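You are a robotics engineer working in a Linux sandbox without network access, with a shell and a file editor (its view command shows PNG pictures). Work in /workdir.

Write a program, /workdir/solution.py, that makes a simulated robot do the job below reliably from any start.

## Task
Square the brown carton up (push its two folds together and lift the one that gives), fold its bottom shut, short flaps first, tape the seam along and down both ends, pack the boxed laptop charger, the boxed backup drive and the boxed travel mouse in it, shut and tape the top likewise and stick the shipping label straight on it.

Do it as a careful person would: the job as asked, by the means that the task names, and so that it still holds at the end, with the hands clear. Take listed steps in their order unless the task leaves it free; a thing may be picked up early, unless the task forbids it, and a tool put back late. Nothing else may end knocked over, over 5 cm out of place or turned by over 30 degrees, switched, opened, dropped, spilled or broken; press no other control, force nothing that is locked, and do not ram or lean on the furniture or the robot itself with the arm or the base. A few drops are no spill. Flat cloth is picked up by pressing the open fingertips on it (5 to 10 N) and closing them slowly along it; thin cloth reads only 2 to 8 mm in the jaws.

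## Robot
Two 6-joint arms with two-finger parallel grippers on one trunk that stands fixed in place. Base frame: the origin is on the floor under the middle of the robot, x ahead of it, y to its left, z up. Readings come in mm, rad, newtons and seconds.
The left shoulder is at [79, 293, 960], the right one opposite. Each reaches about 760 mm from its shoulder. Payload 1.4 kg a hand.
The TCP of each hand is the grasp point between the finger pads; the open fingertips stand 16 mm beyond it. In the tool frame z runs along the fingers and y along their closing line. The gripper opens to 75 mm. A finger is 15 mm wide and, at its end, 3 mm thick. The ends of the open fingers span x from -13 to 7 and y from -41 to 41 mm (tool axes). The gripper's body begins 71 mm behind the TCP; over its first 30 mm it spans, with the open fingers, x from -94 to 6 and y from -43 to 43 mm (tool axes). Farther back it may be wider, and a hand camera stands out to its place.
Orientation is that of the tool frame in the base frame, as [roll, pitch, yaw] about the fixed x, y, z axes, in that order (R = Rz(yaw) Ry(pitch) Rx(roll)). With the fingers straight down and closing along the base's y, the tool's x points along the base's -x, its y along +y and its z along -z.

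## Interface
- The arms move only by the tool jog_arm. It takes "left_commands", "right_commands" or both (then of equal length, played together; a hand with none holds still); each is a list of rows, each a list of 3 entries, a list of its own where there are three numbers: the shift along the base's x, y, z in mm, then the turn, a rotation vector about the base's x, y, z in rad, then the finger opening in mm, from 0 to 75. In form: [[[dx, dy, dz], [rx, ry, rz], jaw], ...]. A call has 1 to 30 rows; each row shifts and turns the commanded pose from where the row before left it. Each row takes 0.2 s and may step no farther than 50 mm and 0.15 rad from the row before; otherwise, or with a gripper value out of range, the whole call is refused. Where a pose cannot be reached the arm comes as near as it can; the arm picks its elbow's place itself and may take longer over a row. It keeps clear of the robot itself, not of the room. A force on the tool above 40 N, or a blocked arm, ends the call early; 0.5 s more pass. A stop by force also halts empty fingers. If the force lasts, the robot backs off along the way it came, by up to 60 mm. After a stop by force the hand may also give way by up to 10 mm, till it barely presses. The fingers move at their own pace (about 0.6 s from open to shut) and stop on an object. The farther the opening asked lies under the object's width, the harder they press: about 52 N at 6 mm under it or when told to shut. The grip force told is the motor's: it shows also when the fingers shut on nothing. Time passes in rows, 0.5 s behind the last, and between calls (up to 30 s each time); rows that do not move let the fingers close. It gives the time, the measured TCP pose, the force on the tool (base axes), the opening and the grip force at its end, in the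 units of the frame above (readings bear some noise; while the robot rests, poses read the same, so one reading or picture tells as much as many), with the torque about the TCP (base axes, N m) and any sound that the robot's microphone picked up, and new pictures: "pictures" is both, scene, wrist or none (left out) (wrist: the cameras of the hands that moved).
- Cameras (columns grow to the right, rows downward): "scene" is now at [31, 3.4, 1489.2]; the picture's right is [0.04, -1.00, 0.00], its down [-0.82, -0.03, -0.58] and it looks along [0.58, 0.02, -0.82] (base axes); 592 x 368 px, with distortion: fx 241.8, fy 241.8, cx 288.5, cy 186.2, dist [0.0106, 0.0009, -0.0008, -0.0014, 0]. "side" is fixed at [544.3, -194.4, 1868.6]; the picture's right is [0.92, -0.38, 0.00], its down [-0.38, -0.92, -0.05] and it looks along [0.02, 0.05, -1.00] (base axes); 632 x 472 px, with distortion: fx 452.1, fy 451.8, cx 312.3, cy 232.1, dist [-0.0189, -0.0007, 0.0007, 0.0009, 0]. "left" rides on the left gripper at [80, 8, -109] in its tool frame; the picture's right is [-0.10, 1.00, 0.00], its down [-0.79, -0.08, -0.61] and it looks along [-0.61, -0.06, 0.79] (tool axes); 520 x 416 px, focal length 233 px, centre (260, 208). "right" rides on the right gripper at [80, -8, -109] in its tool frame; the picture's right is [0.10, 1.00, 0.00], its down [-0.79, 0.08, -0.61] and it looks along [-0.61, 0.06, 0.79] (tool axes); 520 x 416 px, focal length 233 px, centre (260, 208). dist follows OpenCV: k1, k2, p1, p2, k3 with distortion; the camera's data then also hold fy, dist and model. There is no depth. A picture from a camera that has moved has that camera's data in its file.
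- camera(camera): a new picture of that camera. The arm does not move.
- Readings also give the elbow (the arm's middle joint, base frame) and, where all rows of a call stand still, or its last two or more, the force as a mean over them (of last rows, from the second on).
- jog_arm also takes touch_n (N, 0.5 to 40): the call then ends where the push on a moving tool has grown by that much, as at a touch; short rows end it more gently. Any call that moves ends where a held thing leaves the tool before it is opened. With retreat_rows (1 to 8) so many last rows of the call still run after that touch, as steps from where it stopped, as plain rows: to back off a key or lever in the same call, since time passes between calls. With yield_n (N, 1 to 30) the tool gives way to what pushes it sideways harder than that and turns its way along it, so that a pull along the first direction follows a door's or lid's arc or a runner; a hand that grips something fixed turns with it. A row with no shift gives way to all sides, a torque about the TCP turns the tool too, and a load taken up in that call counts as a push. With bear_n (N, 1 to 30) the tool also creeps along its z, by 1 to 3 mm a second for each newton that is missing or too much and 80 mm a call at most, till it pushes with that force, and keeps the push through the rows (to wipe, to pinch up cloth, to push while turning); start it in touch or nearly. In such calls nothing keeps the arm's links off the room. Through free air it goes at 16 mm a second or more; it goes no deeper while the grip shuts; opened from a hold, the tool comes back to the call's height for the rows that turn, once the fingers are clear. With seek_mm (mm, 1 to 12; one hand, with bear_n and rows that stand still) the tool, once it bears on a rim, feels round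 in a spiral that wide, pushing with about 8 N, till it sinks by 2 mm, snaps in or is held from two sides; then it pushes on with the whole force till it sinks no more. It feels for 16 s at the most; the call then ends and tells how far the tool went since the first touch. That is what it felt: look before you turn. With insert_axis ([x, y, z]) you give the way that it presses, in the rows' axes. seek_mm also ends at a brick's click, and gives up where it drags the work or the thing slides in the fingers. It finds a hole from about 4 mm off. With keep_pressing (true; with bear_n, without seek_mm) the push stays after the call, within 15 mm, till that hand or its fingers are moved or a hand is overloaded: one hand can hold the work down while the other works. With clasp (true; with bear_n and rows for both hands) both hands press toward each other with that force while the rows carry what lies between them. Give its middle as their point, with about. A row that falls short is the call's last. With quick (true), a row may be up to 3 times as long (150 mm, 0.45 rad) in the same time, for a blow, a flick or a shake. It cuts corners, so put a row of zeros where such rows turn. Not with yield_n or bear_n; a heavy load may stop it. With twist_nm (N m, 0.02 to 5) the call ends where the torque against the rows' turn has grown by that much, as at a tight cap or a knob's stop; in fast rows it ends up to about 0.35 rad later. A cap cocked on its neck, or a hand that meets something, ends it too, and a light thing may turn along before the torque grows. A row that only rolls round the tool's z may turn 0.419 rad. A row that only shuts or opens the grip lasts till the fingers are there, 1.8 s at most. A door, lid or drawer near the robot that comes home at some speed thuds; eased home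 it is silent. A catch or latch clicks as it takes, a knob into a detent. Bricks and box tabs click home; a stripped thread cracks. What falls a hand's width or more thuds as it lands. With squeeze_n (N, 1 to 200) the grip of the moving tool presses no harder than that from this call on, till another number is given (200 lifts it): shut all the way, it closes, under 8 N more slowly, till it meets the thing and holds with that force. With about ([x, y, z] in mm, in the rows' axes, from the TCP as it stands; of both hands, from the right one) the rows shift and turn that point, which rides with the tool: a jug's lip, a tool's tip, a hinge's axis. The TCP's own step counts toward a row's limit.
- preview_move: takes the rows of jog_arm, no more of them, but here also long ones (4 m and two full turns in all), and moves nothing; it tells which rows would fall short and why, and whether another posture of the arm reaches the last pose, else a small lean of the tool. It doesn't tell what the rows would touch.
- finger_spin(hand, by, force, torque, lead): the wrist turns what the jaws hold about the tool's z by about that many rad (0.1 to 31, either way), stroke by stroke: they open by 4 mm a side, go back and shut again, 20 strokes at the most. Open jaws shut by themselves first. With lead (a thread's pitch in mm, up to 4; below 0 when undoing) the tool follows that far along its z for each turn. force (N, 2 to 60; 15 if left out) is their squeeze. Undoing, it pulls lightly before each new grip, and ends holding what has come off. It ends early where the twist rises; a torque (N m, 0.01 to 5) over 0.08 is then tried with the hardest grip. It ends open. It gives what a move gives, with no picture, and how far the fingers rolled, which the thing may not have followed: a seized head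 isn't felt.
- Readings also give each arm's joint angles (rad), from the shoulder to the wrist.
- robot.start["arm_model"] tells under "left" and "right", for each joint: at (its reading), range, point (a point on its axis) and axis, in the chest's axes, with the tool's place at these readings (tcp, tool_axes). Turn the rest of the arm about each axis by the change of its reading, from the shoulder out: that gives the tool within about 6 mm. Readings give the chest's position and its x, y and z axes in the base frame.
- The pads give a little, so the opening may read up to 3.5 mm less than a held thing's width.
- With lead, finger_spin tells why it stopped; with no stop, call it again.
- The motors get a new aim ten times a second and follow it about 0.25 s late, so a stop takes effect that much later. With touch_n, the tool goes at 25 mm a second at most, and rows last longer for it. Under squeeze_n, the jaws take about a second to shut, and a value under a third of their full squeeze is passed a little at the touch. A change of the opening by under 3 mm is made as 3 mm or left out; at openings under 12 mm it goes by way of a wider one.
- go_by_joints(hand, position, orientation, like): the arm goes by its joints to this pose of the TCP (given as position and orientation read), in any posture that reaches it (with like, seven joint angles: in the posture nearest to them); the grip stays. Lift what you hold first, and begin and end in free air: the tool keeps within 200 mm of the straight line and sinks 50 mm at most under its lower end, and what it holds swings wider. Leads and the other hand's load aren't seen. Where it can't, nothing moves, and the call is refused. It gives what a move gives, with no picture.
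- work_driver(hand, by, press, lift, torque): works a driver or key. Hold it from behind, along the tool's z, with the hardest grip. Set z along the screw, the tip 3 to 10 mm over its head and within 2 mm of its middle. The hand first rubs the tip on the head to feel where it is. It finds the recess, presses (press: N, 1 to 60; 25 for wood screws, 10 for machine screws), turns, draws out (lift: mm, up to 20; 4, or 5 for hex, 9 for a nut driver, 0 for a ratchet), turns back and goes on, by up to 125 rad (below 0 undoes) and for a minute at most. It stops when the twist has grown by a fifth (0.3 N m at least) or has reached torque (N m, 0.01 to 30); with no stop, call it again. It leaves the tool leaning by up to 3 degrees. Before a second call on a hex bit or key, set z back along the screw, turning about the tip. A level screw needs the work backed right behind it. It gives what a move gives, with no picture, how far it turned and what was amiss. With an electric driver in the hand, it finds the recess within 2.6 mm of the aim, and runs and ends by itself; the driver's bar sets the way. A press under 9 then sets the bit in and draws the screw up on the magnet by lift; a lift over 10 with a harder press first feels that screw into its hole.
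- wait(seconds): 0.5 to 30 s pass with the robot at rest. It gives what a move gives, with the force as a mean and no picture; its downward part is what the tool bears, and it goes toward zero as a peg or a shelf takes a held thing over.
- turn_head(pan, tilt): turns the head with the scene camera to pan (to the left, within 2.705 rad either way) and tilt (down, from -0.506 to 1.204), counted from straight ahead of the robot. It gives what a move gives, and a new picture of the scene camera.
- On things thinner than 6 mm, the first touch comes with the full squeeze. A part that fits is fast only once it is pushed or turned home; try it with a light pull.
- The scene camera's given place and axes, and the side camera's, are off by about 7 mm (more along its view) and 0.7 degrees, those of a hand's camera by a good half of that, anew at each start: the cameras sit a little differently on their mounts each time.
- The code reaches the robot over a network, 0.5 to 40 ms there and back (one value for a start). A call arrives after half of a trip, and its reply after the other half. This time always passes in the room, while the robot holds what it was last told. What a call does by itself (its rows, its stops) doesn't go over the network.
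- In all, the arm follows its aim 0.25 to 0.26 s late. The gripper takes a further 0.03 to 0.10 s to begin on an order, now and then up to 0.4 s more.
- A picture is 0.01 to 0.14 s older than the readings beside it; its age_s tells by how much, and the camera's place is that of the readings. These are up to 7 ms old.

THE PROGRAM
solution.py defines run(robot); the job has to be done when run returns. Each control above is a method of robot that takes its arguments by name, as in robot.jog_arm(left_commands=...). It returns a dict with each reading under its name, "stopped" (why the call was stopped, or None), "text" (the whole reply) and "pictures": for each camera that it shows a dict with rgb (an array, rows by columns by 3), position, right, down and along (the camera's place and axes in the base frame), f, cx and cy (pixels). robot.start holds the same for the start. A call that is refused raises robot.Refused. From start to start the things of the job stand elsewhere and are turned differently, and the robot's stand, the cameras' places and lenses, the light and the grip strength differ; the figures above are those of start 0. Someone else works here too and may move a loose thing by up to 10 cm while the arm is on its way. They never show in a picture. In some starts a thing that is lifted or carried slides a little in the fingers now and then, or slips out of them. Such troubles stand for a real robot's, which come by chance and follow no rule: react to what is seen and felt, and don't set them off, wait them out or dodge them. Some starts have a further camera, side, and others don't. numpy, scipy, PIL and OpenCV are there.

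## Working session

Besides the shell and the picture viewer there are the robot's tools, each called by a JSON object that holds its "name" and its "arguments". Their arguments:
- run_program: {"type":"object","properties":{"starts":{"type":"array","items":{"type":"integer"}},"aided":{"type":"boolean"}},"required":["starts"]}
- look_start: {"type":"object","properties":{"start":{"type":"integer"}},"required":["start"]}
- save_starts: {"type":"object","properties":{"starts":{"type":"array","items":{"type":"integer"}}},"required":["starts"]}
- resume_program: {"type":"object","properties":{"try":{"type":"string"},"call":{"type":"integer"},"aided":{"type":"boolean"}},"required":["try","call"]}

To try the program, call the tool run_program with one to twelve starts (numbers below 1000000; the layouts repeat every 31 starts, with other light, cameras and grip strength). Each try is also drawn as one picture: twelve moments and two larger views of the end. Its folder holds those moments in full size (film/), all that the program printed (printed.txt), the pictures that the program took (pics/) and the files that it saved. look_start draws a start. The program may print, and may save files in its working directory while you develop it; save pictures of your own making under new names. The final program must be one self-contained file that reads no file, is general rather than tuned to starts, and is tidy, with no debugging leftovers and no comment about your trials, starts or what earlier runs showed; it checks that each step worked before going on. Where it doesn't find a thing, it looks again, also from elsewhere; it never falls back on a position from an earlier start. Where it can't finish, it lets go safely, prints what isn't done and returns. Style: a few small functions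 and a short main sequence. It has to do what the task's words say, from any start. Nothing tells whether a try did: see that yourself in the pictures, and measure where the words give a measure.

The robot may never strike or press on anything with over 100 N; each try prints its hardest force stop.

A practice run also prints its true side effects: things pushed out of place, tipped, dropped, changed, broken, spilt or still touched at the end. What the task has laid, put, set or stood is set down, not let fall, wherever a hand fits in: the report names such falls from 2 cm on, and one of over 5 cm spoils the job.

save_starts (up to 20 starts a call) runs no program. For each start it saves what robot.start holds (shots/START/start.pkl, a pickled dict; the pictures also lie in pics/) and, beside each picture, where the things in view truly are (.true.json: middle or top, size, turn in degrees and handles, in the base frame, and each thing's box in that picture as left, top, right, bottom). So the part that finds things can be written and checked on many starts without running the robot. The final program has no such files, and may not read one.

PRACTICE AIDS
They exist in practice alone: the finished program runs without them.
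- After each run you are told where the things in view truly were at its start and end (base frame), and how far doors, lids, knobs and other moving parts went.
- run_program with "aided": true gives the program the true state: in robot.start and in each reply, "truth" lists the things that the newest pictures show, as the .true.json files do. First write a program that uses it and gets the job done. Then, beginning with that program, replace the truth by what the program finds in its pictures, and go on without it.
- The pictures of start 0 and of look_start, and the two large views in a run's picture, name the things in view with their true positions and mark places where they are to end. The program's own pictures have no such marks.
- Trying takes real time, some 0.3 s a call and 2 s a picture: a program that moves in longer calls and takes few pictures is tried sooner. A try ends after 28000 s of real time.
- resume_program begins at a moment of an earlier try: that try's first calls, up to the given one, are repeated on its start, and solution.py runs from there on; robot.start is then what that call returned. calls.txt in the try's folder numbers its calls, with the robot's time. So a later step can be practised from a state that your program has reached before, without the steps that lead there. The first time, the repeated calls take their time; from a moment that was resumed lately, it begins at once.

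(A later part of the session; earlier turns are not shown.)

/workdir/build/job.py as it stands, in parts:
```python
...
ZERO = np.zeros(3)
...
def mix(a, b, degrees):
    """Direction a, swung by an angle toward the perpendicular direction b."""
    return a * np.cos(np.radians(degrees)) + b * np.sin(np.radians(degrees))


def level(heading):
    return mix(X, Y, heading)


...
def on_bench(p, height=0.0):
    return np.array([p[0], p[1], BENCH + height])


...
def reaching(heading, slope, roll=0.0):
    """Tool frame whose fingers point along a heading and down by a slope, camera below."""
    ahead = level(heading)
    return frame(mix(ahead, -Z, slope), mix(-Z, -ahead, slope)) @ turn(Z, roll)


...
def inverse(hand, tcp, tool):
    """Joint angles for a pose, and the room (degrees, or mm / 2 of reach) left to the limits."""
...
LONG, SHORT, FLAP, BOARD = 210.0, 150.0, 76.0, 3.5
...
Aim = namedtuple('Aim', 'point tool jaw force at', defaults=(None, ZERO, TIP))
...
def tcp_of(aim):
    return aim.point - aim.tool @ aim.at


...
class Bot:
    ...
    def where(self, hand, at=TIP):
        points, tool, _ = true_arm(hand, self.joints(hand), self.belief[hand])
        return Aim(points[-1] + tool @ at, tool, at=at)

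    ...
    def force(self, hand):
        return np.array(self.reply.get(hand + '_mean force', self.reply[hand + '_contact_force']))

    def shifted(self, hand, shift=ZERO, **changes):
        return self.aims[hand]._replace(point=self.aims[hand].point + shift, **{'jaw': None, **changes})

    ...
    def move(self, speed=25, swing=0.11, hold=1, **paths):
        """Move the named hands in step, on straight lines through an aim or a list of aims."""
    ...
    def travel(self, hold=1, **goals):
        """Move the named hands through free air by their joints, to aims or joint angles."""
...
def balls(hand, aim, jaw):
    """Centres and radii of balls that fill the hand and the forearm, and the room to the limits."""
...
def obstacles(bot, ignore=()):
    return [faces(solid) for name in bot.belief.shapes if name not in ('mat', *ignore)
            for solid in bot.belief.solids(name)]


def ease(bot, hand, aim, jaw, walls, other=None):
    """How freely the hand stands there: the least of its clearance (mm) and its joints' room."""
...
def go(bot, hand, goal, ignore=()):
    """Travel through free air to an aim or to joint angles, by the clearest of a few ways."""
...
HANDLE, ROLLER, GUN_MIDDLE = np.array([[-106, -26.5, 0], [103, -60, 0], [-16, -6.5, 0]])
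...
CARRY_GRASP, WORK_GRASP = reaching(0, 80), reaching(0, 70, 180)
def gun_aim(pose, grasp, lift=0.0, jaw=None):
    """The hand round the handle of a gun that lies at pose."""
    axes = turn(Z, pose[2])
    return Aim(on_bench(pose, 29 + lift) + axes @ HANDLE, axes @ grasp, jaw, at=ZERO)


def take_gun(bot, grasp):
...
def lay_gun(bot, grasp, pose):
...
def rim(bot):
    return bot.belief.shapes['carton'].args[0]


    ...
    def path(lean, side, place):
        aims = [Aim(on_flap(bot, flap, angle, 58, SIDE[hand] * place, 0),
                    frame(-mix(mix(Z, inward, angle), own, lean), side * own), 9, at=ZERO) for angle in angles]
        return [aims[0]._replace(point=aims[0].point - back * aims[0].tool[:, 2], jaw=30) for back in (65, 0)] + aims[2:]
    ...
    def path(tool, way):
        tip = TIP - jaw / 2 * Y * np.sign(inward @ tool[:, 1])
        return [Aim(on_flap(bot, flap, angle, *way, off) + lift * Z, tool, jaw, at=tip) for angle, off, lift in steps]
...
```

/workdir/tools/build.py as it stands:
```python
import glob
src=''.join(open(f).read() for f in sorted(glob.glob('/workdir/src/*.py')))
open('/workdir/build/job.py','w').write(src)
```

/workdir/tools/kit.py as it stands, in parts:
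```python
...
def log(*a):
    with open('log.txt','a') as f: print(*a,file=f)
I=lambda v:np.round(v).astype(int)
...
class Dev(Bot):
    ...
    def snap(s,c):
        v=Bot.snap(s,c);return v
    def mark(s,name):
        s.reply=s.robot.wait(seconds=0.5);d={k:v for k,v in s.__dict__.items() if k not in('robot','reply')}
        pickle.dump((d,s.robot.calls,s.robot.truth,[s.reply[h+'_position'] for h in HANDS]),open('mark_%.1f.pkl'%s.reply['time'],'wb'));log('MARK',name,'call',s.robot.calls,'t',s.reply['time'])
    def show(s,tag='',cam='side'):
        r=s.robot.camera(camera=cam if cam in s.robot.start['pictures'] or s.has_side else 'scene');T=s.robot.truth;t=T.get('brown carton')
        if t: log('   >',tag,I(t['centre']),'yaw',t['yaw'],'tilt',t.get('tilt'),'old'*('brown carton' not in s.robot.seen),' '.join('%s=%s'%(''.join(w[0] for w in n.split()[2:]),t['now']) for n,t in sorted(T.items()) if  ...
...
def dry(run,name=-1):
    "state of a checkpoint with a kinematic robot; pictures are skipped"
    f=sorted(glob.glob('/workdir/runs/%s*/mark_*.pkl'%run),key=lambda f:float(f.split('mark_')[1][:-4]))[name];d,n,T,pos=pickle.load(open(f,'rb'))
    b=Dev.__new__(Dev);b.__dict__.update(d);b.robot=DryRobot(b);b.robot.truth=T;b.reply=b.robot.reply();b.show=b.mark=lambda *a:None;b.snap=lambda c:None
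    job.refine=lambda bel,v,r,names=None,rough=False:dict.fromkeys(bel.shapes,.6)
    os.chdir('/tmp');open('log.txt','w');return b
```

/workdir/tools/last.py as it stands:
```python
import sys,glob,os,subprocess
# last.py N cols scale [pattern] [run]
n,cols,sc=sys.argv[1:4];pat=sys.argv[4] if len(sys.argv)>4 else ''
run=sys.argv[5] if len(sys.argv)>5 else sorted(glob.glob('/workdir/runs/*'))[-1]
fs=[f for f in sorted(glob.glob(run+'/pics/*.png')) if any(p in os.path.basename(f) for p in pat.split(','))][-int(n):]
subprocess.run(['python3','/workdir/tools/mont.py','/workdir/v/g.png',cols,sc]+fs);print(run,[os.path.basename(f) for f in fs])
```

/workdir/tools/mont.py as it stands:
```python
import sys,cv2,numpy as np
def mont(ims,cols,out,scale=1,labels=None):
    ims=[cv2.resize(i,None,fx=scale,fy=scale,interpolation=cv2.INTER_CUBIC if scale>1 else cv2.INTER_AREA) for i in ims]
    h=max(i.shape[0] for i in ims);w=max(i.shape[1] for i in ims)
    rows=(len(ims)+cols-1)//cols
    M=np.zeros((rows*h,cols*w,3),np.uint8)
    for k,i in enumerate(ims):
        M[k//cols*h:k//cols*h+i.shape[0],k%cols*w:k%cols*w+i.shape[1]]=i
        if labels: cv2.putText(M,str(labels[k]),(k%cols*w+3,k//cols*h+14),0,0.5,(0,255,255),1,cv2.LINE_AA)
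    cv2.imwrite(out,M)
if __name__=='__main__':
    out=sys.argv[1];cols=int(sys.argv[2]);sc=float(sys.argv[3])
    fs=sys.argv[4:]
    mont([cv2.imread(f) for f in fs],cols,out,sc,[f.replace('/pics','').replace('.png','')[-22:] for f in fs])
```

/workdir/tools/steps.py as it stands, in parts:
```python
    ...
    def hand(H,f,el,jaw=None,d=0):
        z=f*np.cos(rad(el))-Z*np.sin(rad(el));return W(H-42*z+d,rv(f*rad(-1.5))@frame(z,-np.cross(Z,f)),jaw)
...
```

```bash
cd /workdir && tools/lg 70 | grep -vE "^go:|let_go|watch|hold_n" | tail -17
```

```text
shut_long:1138 395 r [452 -187 910] e [-5 2 1] [0 1 0] F [-2 -2 12] g0 
 > far down [351 -179 861] yaw -70 tilt 90 bbf=90.3 lbf=90 lw=87.4 rbf=90 
 # ease left 14 (-70, 10, 1)
pinch_fla:1063 401 l [317 -101 960] e [-3 1 -5] [1 0 -1] F [-1 1 0] g30 
pinch_fla:1064 402 l [319 -100 960] e [-1 2 -5] [1 0 0] F [-1 3 0] g2 
pinch_fla:1066 403 l [320 -100 962] e [0 2 -3] [1 0 0] F [1 3 1] g2 
shut_long:1141 408 l [356 -88 947] e [0 1 -4] [0 1 0] F [1 4 2] g2 
withdraw:1073 410 l [353 -90 947] e [-3 -1 -5] [1 1 0] F [1 0 -1] g30 
withdraw:1075 411 l [343 -34 960] e [0 -3 1] [0 0 1] F [2 -2 0] g30 
 > released [352 -180 861] yaw -70 tilt 90 bbf=90.3 btf=1.6 fbf=34.7 lbf=90 lw=88 rbf=90 
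 # ease left 25 (-70, 50, 0)
follow:1099 420 l [373 -111 922] e [-7 -9 13] [-2 1 0] F [-2 1 8] g45 
 > left [354 -179 861] yaw -70 tilt 90 bbf=90.3 btf=3.9 fbf=77.8 lbf=90 lw=88 rbf=90 
shut_long:1147 421 l [376 -108 912] e [-4 -6 3] [-1 0 0] F [-3 -1 15] g45 
withdraw:1075 423 r [450 -217 987] e [-1 1 -4] [-1 0 0] F [2 -1 -1] g0 
 > shut [358 -177 861] yaw -70 tilt 90 bbf=90.3 btf=6.7 fbf=90.3 ftf=-4.9 lbf=90 lw=87.9 rbf=90 
MARK shut call 208 t 428.8
```

```bash
cd /workdir
cat > src/66_tape.py <<'E'


# ---------------------------------------------------------------- taping

ROLLER_RADIUS = 12.0


def roller_aim(bot, along, height, tilt, force=ZERO):
    """The gun upright over the seam, its roller's axis so far along the carton and over its top.

    At tilt 0 the gun points straight down; with a negative tilt its handle leads the way.
    """
    pose = bot.belief['carton']
    ahead = level(pose[2])
    x, y = mix(-Z, ahead, tilt), mix(-ahead, -Z, tilt)
    point = on_bench(pose, rim(bot) + BOARD / 2 + height) + along * ahead
    return Aim(point, np.column_stack([x, y, np.cross(x, y)]) @ WORK_GRASP, None, force, WORK_GRASP.T @ (ROLLER - HANDLE))
E
python3 tools/build.py
cat > /tmp/d.py <<'E'
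import sys; sys.path.insert(0,'/workdir/tools')
from kit import *
b=dry('047',-1);b.belief.mean[b.belief.slots['carton'][:2]]=430,-152
print(b.belief['gun'],b.belief['carton'],b.where('left').point)
for l in(0,85):a=gun_aim(b.belief['gun'],WORK_GRASP,l);print(inverse('right',tcp_of(a),a.tool))
for s,h,t in[(-160,40,5),(-150,-55,5),(-120,-55,5),(-120,-55,20),(-120,-55,35),(-120,0,5),(-105,12,5),(0,12,5),(0,12,-20),(105,12,-45),(120,-55,-50),(120,-55,-30)]:
    a=roller_aim(b,s,h,t);q,m=inverse('right',tcp_of(a),a.tool);print(s,h,t,I(np.degrees(q)),round(m),round(ease(b,'right',a,22,obstacles(b),balls('left',b.where('left'),45))))
E
python3 /tmp/d.py
```

```text
[ 425. -590.   32.] [ 430.  -152.   109.7   -2.8   90.    90.    90.    90. ] [389.7 -67.5 881.8]
(array([-1.1,  1. ,  1.3,  0.9,  1.2,  1.5]), np.float64(32.22774697002487))
(array([-1.1,  0.9,  1.1,  1.1,  1.2,  1.5]), np.float64(22.61233782117825))
-160 40 5 [-19  -1  91  25  52 -11] 50 101
-150 -55 5 [-18  -3 115   3  54 -10] 52 93
-120 -55 5 [-13  -7 119   2  58  -8] 56 93
-120 -55 20 [-24   5 112   1  43   0] 41 82
-120 -55 35 [-31  18 106  -2  32   9] 30 60
-120 0 5 [-13  -7 107  15  58  -8] 56 111
-105 12 5 [-11  -9 105  17  60  -7] 58 116
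0 12 5 [ 10 -17 112  15  79   1] 63 123
0 12 -20 [ 39 -15 111  14 115 -12] 63 40
105 12 -45 [ 70  15  92  13 152 -19] 26 -58
120 -55 -50 [ 73  25  98  -1 156 -22] 22 -18
120 -55 -30 [ 65   7 108   4 142  -8] 36 -158
```

```bash
cd /workdir && cat > solution.py <<'E'
import sys; sys.path.insert(0,'/workdir/tools')
from kit import *
@guard
def run(b):
    b.belief.mean[b.belief.slots['carton'][:2]]=430,-153
    take_gun(b,WORK_GRASP)
    b.move(30,right=b.shifted('right',200*Z))
    b.travel(right=roller_aim(b,-190,40,5));b.mark('gun up')
    m=level(b.belief['carton'][2]);R=partial(roller_aim,b)
    b.move(15,right=[R(-150,-60,8),R(-128,-60,8)]);b.snap('right');b.show()
    b.move(5,right=[R(-120,-60,8),R(-120,-60,8,3*m)]);b.snap('right');b.show()
    b.move(6,right=R(-120,-10,8,3*m));b.snap('right');b.show()
    b.move(5,right=[R(-120,0,8,3*m),R(-117,8.5,8,2*m-2*Z),R(-108,12,8,-5*Z),R(-40,12,5,-6*Z)]);b.snap('right');b.show();b.snap('scene')
E
```

```text
(no output)
```

{"name": "resume_program", "arguments": {"try": "047_start1", "call": 208, "aided": true}}

```text
start 1: the program ran to its end; ended at 463 s after 22 calls; force stops 0; side effects: carton back bottom is still touched; carton front bottom is still touched; ct gun is still touched; picture: runs/048_start1/film.png
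truly, at the start (base frame, mm): brown carton middle [450.0, -115.0, 742.0], turned -90.0 degrees; boxed laptop charger middle [350.0, 186.0, 757.0], turned 62.0 degrees; brown carton inside top [410.0, -115.0, 818.0], turned -90.0 degrees; boxed backup drive middle [489.0, 132.0, 752.0], turned -122.0 degrees; boxed travel mouse middle [402.0, 323.0, 758.0], turned 32.0 degrees; shipping label middle [614.0, 120.0, 815.0], turned -90.0 degrees; brown carton left bottom flap middle [370.0, -85.0, 748.0], turned to 0.0 degrees (shut 90.0, open 0.0); brown carton front bottom flap middle [366.0, -115.0, 742.0], turned to 0.0 degrees (shut 90.0, open 0.0); brown carton left wall middle [450.0, -85.0, 748.0], turned to 2.0 degrees (shut 90.0, open 0.0); brown carton back bottom flap middle [366.0, -265.0, 751.0], turned to 0.0 degrees (shut 90.0, open 0.0); brown carton back wall middle [450.0, -265.0, 751.0], turned to 178.0 degrees (shut 90.0, open 0.0); brown carton left top flap middle [530.0, -85.0, 748.0], turned to 0.0 degrees (shut 90.0, open 0.0); brown carton front top flap middle [534.0, -115.0, 742.0], turned to 0.0 degrees (shut 90.0, open 0.0); brown carton back top flap middle [534.0, -265.0, 751.0], turned to 0.0 degrees (shut 90.0, open 0.0); label feeder middle [640.0, 120.0, 777.0], turned -90.0 degrees
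truly, at the end (base frame, mm): brown carton middle [359.0, -177.0, 861.0], turned -70.0 degrees; boxed laptop charger middle [350.0, 186.0, 757.0], turned 62.0 degrees; brown carton inside top [431.0, -151.0, 901.0], turned -70.0 degrees; boxed backup drive middle [489.0, 132.0, 752.0], turned -122.0 degrees; boxed travel mouse middle [402.0, 323.0, 758.0], turned 32.0 degrees; shipping label middle [614.0, 120.0, 815.0], turned -90.0 degrees; brown carton left bottom flap middle [408.0, -89.0, 903.0], turned to 90.0 degrees (shut 90.0, open 0.0); brown carton left wall middle [396.0, -53.0, 861.0], turned to 87.9 degrees (shut 90.0, open 0.0); brown carton front bottom flap middle [395.0, -164.0, 907.0], turned to 90.3 degrees (shut 90.0, open 0.0); brown carton back bottom flap middle [469.0, -143.0, 907.0], turned to 90.3 degrees (shut 90.0, open 0.0); red tape gun middle [475.0, -293.0, 1061.0], turned -63.0 degrees; brown carton back wall middle [505.0, -130.0, 861.0], turned to 92.1 degrees (shut 90.0, open 0.0); brown carton left top flap middle [396.0, -53.0, 781.0], turned to 0.2 degrees (shut 90.0, open 0.0); brown carton right bottom flap middle [457.0, -218.0, 903.0], turned to 90.0 degrees (shut 90.0, open 0.0); brown carton front top flap middle [355.0, -178.0, 778.0], turned to -5.3 degrees (shut 90.0, open 0.0); brown carton back top flap middle [501.0, -132.0, 778.0], turned to 7.1 degrees (shut 90.0, open 0.0)
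truly, parts that move: brown carton left bottom flap turns from 90 (shut) to 0 (open) degrees: 0 at the start, 0 to 95.4 on the way, 90 at the end; brown carton front bottom flap turns from 90 (shut) to 0 (open) degrees: 0 at the start, -1.2 to 90.3 on the way, 90.3 at the end; brown carton left wall turns from 90 (shut) to 0 (open) degrees: 2 at the start, 2 to 88 on the way, 87.9 at the end; brown carton back bottom flap turns from 90 (shut) to 0 (open) degrees: 0 at the start, 0 to 90.3 on the way, 90.3 at the end; brown carton back wall turns from 90 (shut) to 0 (open) degrees: 178 at the start, 92 to 178 on the way, 92.1 at the end; brown carton left top flap turns from 90 (shut) to 0 (open) degrees: 0 at the start, 0 to 0.2 on the way, 0.2 at the end; brown carton front top flap turns from 90 (shut) to 0 (open) degrees: 0 at the start, -5.3 to 0.6 on the way, -5.3 at the end; brown carton back top flap turns from 90 (shut) to 0 (open) degrees: 0 at the start, 0 to 7.1 on the way, 7.1 at the end
```

```bash
cd /workdir && tools/lg 70 | tail -22; python3 tools/last.py 9 3 0.8
```

```text
go:779 436 r [345 -670 856] e [-5 -1 2] [-1 0 1] F [0 0 1] g60 
 # gun fit 0.7476635514018691
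take_gun:884 439 r [338 -668 769] e [-5 3 0] [0 0 0] F [0 -1 1] g60 
take_gun:885 440 r [340 -670 768] e [-4 1 -1] [0 0 0] F [-1 2 1] g22 
take_gun:889 442 r [340 -670 809] e [-4 1 -5] [0 0 0] F [0 0 -5] g22 
run:7 444 r [371 -736 1016] e [27 -65 2] [-20 -9 1] F [1 -2 -3] g22 !!-21
run:8 451 r [489 -331 944] e [-7 -1 -5] [0 1 -1] F [2 -1 -2] g22 
MARK gun up call 217 t 451.6
run:10 454 r [471 -275 846] e [-4 -2 -3] [-1 0 1] F [1 -1 -4] g22 
 > [358 -177 861] yaw -70 tilt 90 bbf=90.3 btf=6.9 fbf=90.3 ftf=-5 lbf=90 lw=87.9 rbf=90 
run:11 456 r [473 -272 846] e [0 -7 -3] [-1 -1 0] F [0 -3 -6] g22 
 > [358 -177 861] yaw -70 tilt 90 bbf=90.3 btf=6.9 fbf=90.3 ftf=-5 lbf=90 lw=87.9 rbf=90 
run:12 458 r [475 -270 896] e [3 -5 -3] [-1 -1 0] F [1 -3 -5] g22 
 > [358 -177 861] yaw -70 tilt 90 bbf=90.3 btf=6.9 fbf=90.3 ftf=-5 lbf=90 lw=87.9 rbf=90 
run:13 463 r [472 -261 917] e [27 -72 -4] [-11 -5 -3] F [2 -6 2] g22 
 > [359 -177 861] yaw -70 tilt 90 bbf=90.3 btf=7.1 fbf=90.3 ftf=-5.3 lbf=90 lw=87.9 rbf=90 
/workdir/runs/048_start1 ['261_right.png', '262_side.png', '264_right.png', '265_side.png', '268_right.png', '269_side.png', '271_right.png', '272_side.png', '273_scene.png']
```

View /workdir/v/g.png

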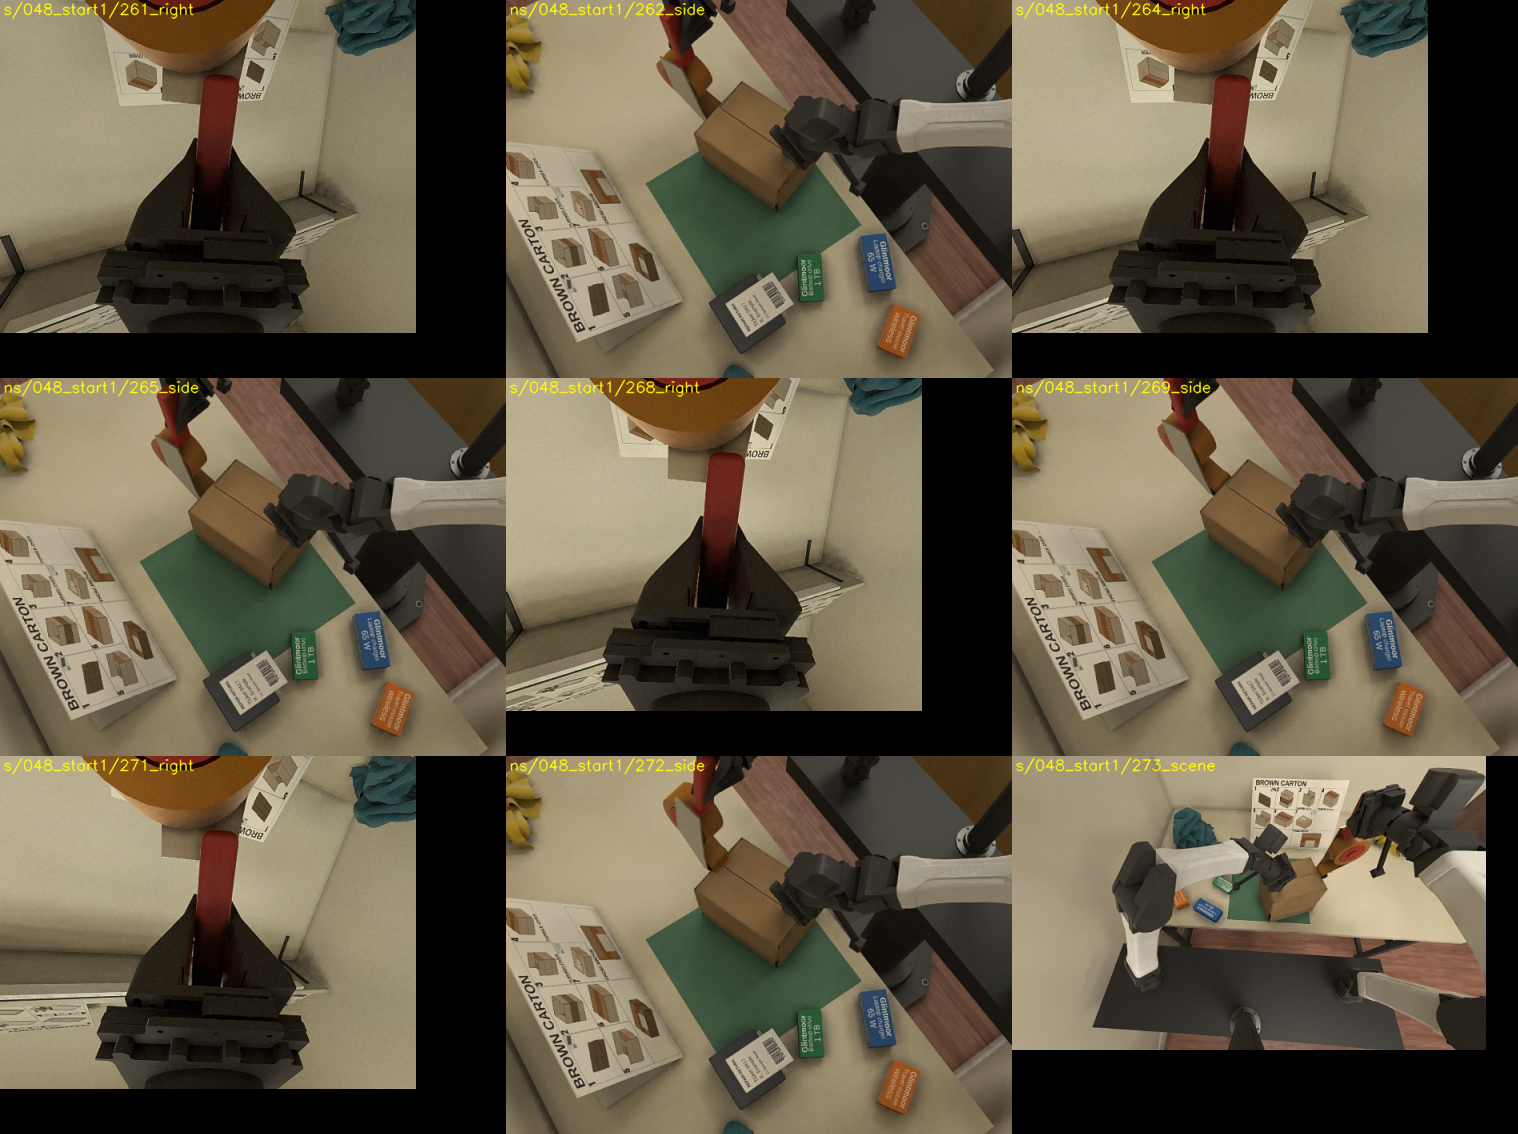

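```bash
cd /workdir && python3 - <<'E'
import cv2,glob,numpy as np
p='/workdir/runs/048_start1/pics/'
a=[cv2.resize(cv2.imread(p+f)[40:200,170:330],None,fx=2.8,fy=2.8,interpolation=cv2.INTER_CUBIC) for f in('269_side.png','272_side.png')]
a.append(cv2.resize(cv2.imread(p+'273_scene.png')[80:208,290:418],None,fx=3.5,fy=3.5,interpolation=cv2.INTER_CUBIC))
cv2.imwrite('/workdir/v/g.png',np.hstack(a))
E
```

```text
(no output)
```

View /workdir/v/g.png

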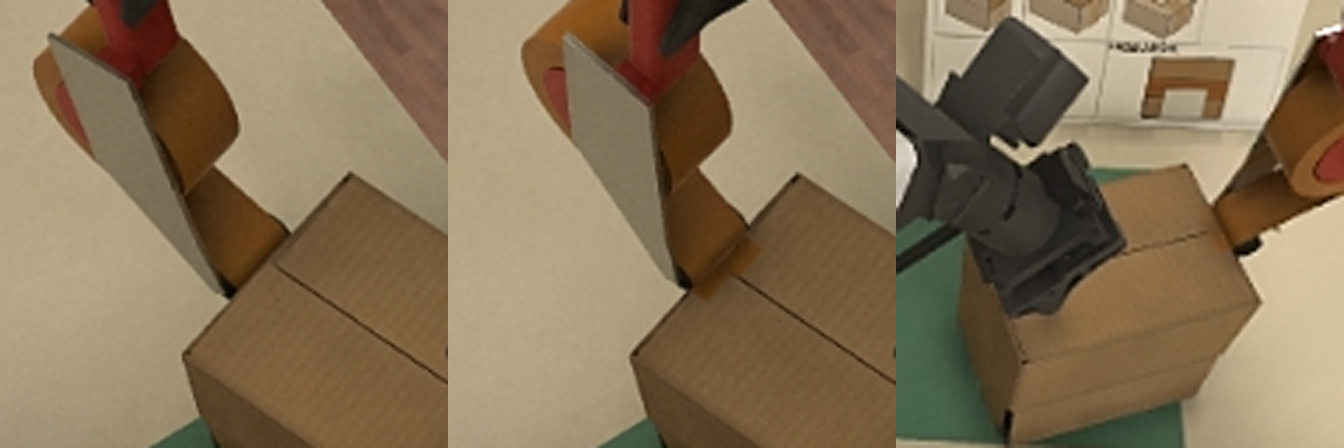

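```bash
cd /workdir && cat > solution.py <<'E'
import sys; sys.path.insert(0,'/workdir/tools')
from kit import *
@guard
def run(b):
    m=level(b.belief['carton'][2]);R=partial(roller_aim,b)
    def at():
        p=b.where('right',R(0,0,0).at).point-R(0,0,0).point;log('      roller',(p@m).round(1),(p@np.cross(m,Z)).round(1),p[2].round(1),b.force('right'))
    b.move(15,right=[R(-150,-60,8),R(-128,-60,8)])
    b.move(5,right=[R(-120,-60,8),R(-120,-60,8,3*m)]);at()
    b.move(6,right=R(-120,-30,8,3*m));at()
    b.move(6,right=R(-120,0,8,3*m+2*Z));at()
    for s,h,f in[(-118,10,2*m+3*Z),(-112,15,3*m+2*Z),(-100,14,4*m),(-85,12,4*m-2*Z),(-60,12,4*m-4*Z),(-40,12,4*m-4*Z),(-20,12,4*m-4*Z)]:
        b.move(6,right=R(s,h,8,f));at()
    b.show();b.mark('half')
E
```

```text
(no output)
```

{"name": "resume_program", "arguments": {"try": "048_start1", "call": 217, "aided": true}}

```text
start 1: the program ran to its end; ended at 470 s after 13 calls; force stops 0; side effects: carton back bottom is still touched; carton front bottom is still touched; ct gun is still touched; picture: runs/049_start1/film.png
truly, at the start (base frame, mm): brown carton middle [450.0, -115.0, 742.0], turned -90.0 degrees; boxed laptop charger middle [350.0, 186.0, 757.0], turned 62.0 degrees; brown carton inside top [410.0, -115.0, 818.0], turned -90.0 degrees; boxed backup drive middle [489.0, 132.0, 752.0], turned -122.0 degrees; boxed travel mouse middle [402.0, 323.0, 758.0], turned 32.0 degrees; shipping label middle [614.0, 120.0, 815.0], turned -90.0 degrees; brown carton left bottom flap middle [370.0, -85.0, 748.0], turned to 0.0 degrees (shut 90.0, open 0.0); brown carton front bottom flap middle [366.0, -115.0, 742.0], turned to 0.0 degrees (shut 90.0, open 0.0); brown carton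 left wall middle [450.0, -85.0, 748.0], turned to 2.0 degrees (shut 90.0, open 0.0); brown carton back bottom flap middle [366.0, -265.0, 751.0], turned to 0.0 degrees (shut 90.0, open 0.0); brown carton back wall middle [450.0, -265.0, 751.0], turned to 178.0 degrees (shut 90.0, open 0.0); brown carton left top flap middle [530.0, -85.0, 748.0], turned to 0.0 degrees (shut 90.0, open 0.0); brown carton front top flap middle [534.0, -115.0, 742.0], turned to 0.0 degrees (shut 90.0, open 0.0); brown carton back top flap middle [534.0, -265.0, 751.0], turned to 0.0 degrees (shut 90.0, open 0.0); label feeder middle [640.0, 120.0, 777.0], turned -90.0 degrees
truly, at the end (base frame, mm): brown carton middle [358.0, -177.0, 861.0], turned -70.0 degrees; boxed laptop charger middle [350.0, 186.0, 757.0], turned 62.0 degrees; brown carton inside top [431.0, -151.0, 901.0], turned -70.0 degrees; boxed backup drive middle [489.0, 132.0, 752.0], turned -122.0 degrees; boxed travel mouse middle [402.0, 323.0, 758.0], turned 32.0 degrees; shipping label middle [614.0, 120.0, 815.0], turned -90.0 degrees; brown carton left bottom flap middle [407.0, -90.0, 903.0], turned to 90.0 degrees (shut 90.0, open 0.0); brown carton left wall middle [396.0, -53.0, 861.0], turned to 87.9 degrees (shut 90.0, open 0.0); brown carton front bottom flap middle [394.0, -164.0, 907.0], turned to 90.3 degrees (shut 90.0, open 0.0); brown carton back bottom flap middle [469.0, -143.0, 907.0], turned to 90.3 degrees (shut 90.0, open 0.0); red tape gun middle [438.0, -209.0, 1044.0], turned 117.0 degrees; brown carton back wall middle [505.0, -130.0, 861.0], turned to 92.1 degrees (shut 90.0, open 0.0); brown carton left top flap middle [396.0, -53.0, 781.0], turned to 0.2 degrees (shut 90.0, open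 0.0); brown carton right bottom flap middle [456.0, -218.0, 903.0], turned to 90.0 degrees (shut 90.0, open 0.0); brown carton front top flap middle [355.0, -179.0, 778.0], turned to -5.0 degrees (shut 90.0, open 0.0); brown carton back top flap middle [500.0, -132.0, 778.0], turned to 6.9 degrees (shut 90.0, open 0.0)
truly, parts that move: brown carton left bottom flap turns from 90 (shut) to 0 (open) degrees: 0 at the start, 0 to 90 on the way, 90 at the end; brown carton front bottom flap turns from 90 (shut) to 0 (open) degrees: 0 at the start, 0 to 90.3 on the way, 90.3 at the end; brown carton left wall turns from 90 (shut) to 0 (open) degrees: 2 at the start, 2 to 87.9 on the way, 87.9 at the end; brown carton back bottom flap turns from 90 (shut) to 0 (open) degrees: 0 at the start, 0 to 90.3 on the way, 90.3 at the end; brown carton back wall turns from 90 (shut) to 0 (open) degrees: 178 at the start, 92.1 to 178 on the way, 92.1 at the end; brown carton left top flap turns from 90 (shut) to 0 (open) degrees: 0 at the start, 0 to 0.2 on the way, 0.2 at the end; brown carton front top flap turns from 90 (shut) to 0 (open) degrees: 0 at the start, -5 to 0 on the way, -5 at the end; brown carton back top flap turns from 90 (shut) to 0 (open) degrees: 0 at the start, 0 to 6.9 on the way, 6.9 at the end
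```

```bash
cd /workdir && tools/lg 70 | grep -v "^run" | tail -22; python3 - <<'E'
import cv2,glob,numpy as np
f=sorted(glob.glob(sorted(glob.glob('/workdir/runs/*'))[-1]+'/pics/*side.png'))[-1]
cv2.imwrite('/workdir/v/g.png',cv2.resize(cv2.imread(f)[40:260,170:430],None,fx=2,fy=2,interpolation=cv2.INTER_CUBIC))
E
```

```text
 roller -125 -1.7 -63.8 [1.1 -4.2 -3.6]
 roller -125.5 0.9 -32.9 [2.2 -2.6 -5.7]
 roller -119.1 9.8 9 [-0.2 -1.9 -2.8]
 roller -95.6 3.1 18.7 [-0.1 0. -5.7]
 roller -76.5 -2.5 22.2 [0.2 -0.1 -4.6]
 roller -53.8 -11.2 18.9 [1.9 -0.3 -2.3]
 roller -40.7 -15.5 13.8 [1.9 -0.7 -2.4]
 roller -13.1 -19.2 12.9 [1.2 -0.8 -0.3]
 roller 5.2 -18.4 13.1 [-0.3 -0.8 -0.1]
 roller 23.9 -17.4 14.5 [1.3 -0.3 0.2]
 > [358 -177 861] yaw -70 tilt 90 bbf=90.3 btf=6.9 fbf=90.3 ftf=-5 lbf=90 lw=87.9 rbf=90 
MARK half call 230 t 470.0
```

View /workdir/v/g.png

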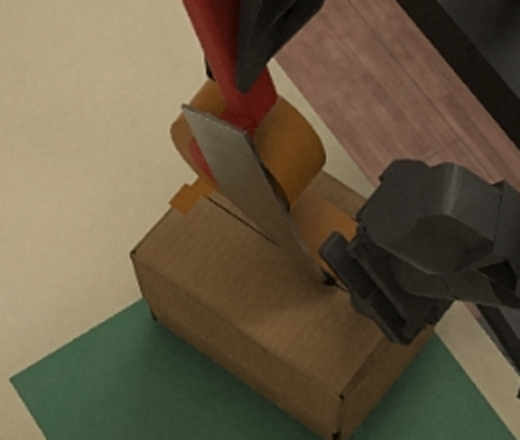

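```bash
cd /workdir && cat > solution.py <<'E'
import sys; sys.path.insert(0,'/workdir/tools')
from kit import *
@guard
def run(b):
    m=level(b.belief['carton'][2]);R=partial(roller_aim,b)
    b.move(10,right=[R(-20,12,8),R(-20,50,8),R(-190,50,5)]);b.show()
    P=np.array([425,-590,32.]);b.travel(right=gun_aim(P,WORK_GRASP,120));lay_gun(b,WORK_GRASP,P)
    e=R(-108,-30,0).point
    for h,s in((70,25),(40,35)):
        t=reaching(h,s);go(b,'right',Aim(e-t@[-10,0,110],t,75));b.snap('right')
E
```

```text
(no output)
```

{"name": "resume_program", "arguments": {"try": "049_start1", "call": 230, "aided": true}}

```text
start 1: the program ran to its end; ended at 505 s after 14 calls; force stops 0; side effects: carton back bottom is still touched; carton front bottom is still touched; picture: runs/050_start1/film.png
truly, at the start (base frame, mm): brown carton middle [450.0, -115.0, 742.0], turned -90.0 degrees; boxed laptop charger middle [350.0, 186.0, 757.0], turned 62.0 degrees; brown carton inside top [410.0, -115.0, 818.0], turned -90.0 degrees; boxed backup drive middle [489.0, 132.0, 752.0], turned -122.0 degrees; boxed travel mouse middle [402.0, 323.0, 758.0], turned 32.0 degrees; shipping label middle [614.0, 120.0, 815.0], turned -90.0 degrees; brown carton left bottom flap middle [370.0, -85.0, 748.0], turned to 0.0 degrees (shut 90.0, open 0.0); brown carton front bottom flap middle [366.0, -115.0, 742.0], turned to 0.0 degrees (shut 90.0, open 0.0); brown carton left wall middle [450.0, -85.0, 748.0], turned to 2.0 degrees (shut 90.0, open 0.0); brown carton back bottom flap middle [366.0, -265.0, 751.0], turned to 0.0 degrees (shut 90.0, open 0.0); brown carton back wall middle [450.0, -265.0, 751.0], turned to 178.0 degrees (shut 90.0, open 0.0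); brown carton left top flap middle [530.0, -85.0, 748.0], turned to 0.0 degrees (shut 90.0, open 0.0); brown carton front top flap middle [534.0, -115.0, 742.0], turned to 0.0 degrees (shut 90.0, open 0.0); brown carton back top flap middle [534.0, -265.0, 751.0], turned to 0.0 degrees (shut 90.0, open 0.0); label feeder middle [640.0, 120.0, 777.0], turned -90.0 degrees
truly, at the end (base frame, mm): brown carton middle [359.0, -177.0, 861.0], turned -70.0 degrees; boxed laptop charger middle [350.0, 186.0, 757.0], turned 62.0 degrees; brown carton inside top [431.0, -151.0, 901.0], turned -70.0 degrees; boxed backup drive middle [489.0, 132.0, 752.0], turned -122.0 degrees; boxed travel mouse middle [402.0, 323.0, 758.0], turned 32.0 degrees; shipping label middle [614.0, 120.0, 815.0], turned -90.0 degrees; brown carton left bottom flap middle [408.0, -90.0, 903.0], turned to 90.0 degrees (shut 90.0, open 0.0); brown carton left wall middle [396.0, -53.0, 861.0], turned to 87.9 degrees (shut 90.0, open 0.0); brown carton front bottom flap middle [395.0, -164.0, 907.0], turned to 90.3 degrees (shut 90.0, open 0.0); brown carton back bottom flap middle [469.0, -143.0, 907.0], turned to 90.3 degrees (shut 90.0, open 0.0); brown carton right bottom flap middle [456.0, -218.0, 903.0], turned to 90.0 degrees (shut 90.0, open 0.0); brown carton back wall middle [505.0, -130.0, 861.0], turned to 92.1 degrees (shut 90.0, open 0.0); brown carton right wall middle [468.0, -254.0, 861.0], turned to 87.9 degrees (shut 90.0, open 0.0); brown carton left top flap middle [396.0, -53.0, 781.0], turned to 0.2 degrees (shut 90.0, open 0.0); brown carton front top flap middle [355.0, -178.0, 778.0], turned to -5.0 degrees (shut 90.0, open 0.0); brown carton back top flap middle [501.0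, -132.0, 778.0], turned to 6.9 degrees (shut 90.0, open 0.0)
truly, parts that move: brown carton left bottom flap turns from 90 (shut) to 0 (open) degrees: 0 at the start, 0 to 90 on the way, 90 at the end; brown carton front bottom flap turns from 90 (shut) to 0 (open) degrees: 0 at the start, 0 to 90.3 on the way, 90.3 at the end; brown carton left wall turns from 90 (shut) to 0 (open) degrees: 2 at the start, 2 to 87.9 on the way, 87.9 at the end; brown carton back bottom flap turns from 90 (shut) to 0 (open) degrees: 0 at the start, 0 to 90.3 on the way, 90.3 at the end; brown carton back wall turns from 90 (shut) to 0 (open) degrees: 178 at the start, 92.1 to 178 on the way, 92.1 at the end; brown carton left top flap turns from 90 (shut) to 0 (open) degrees: 0 at the start, 0 to 0.2 on the way, 0.2 at the end; brown carton front top flap turns from 90 (shut) to 0 (open) degrees: 0 at the start, -5 to 0 on the way, -5 at the end; brown carton back top flap turns from 90 (shut) to 0 (open) degrees: 0 at the start, 0 to 6.9 on the way, 6.9 at the end
```

```bash
cd /workdir && tools/lg 70 | tail -4; python3 tools/last.py 3 3 1; python3 - <<'E'
import json,glob
f=sorted(glob.glob(sorted(glob.glob('/workdir/runs/*'))[-1]+'/pics/*.json'))[-3:];print(f)
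E
```

```text
lay_gun:897 489 r [345 -665 769] e [-4 4 0] [0 0 0] F [0 0 0] g60 
lay_gun:899 491 r [345 -665 850] e [-4 3 -4] [0 0 0] F [1 -2 -1] g60 
go:779 500 r [428 -352 909] e [-5 -1 -7] [0 1 0] F [0 -1 0] g75 
go:779 505 r [389 -311 931] e [-6 4 -2] [0 0 1] F [1 -2 0] g75 
/workdir/runs/050_start1 ['279_side.png', '289_right.png', '292_right.png']
['/workdir/runs/050_start1/pics/279_side.json', '/workdir/runs/050_start1/pics/289_right.json', '/workdir/runs/050_start1/pics/292_right.json']
```

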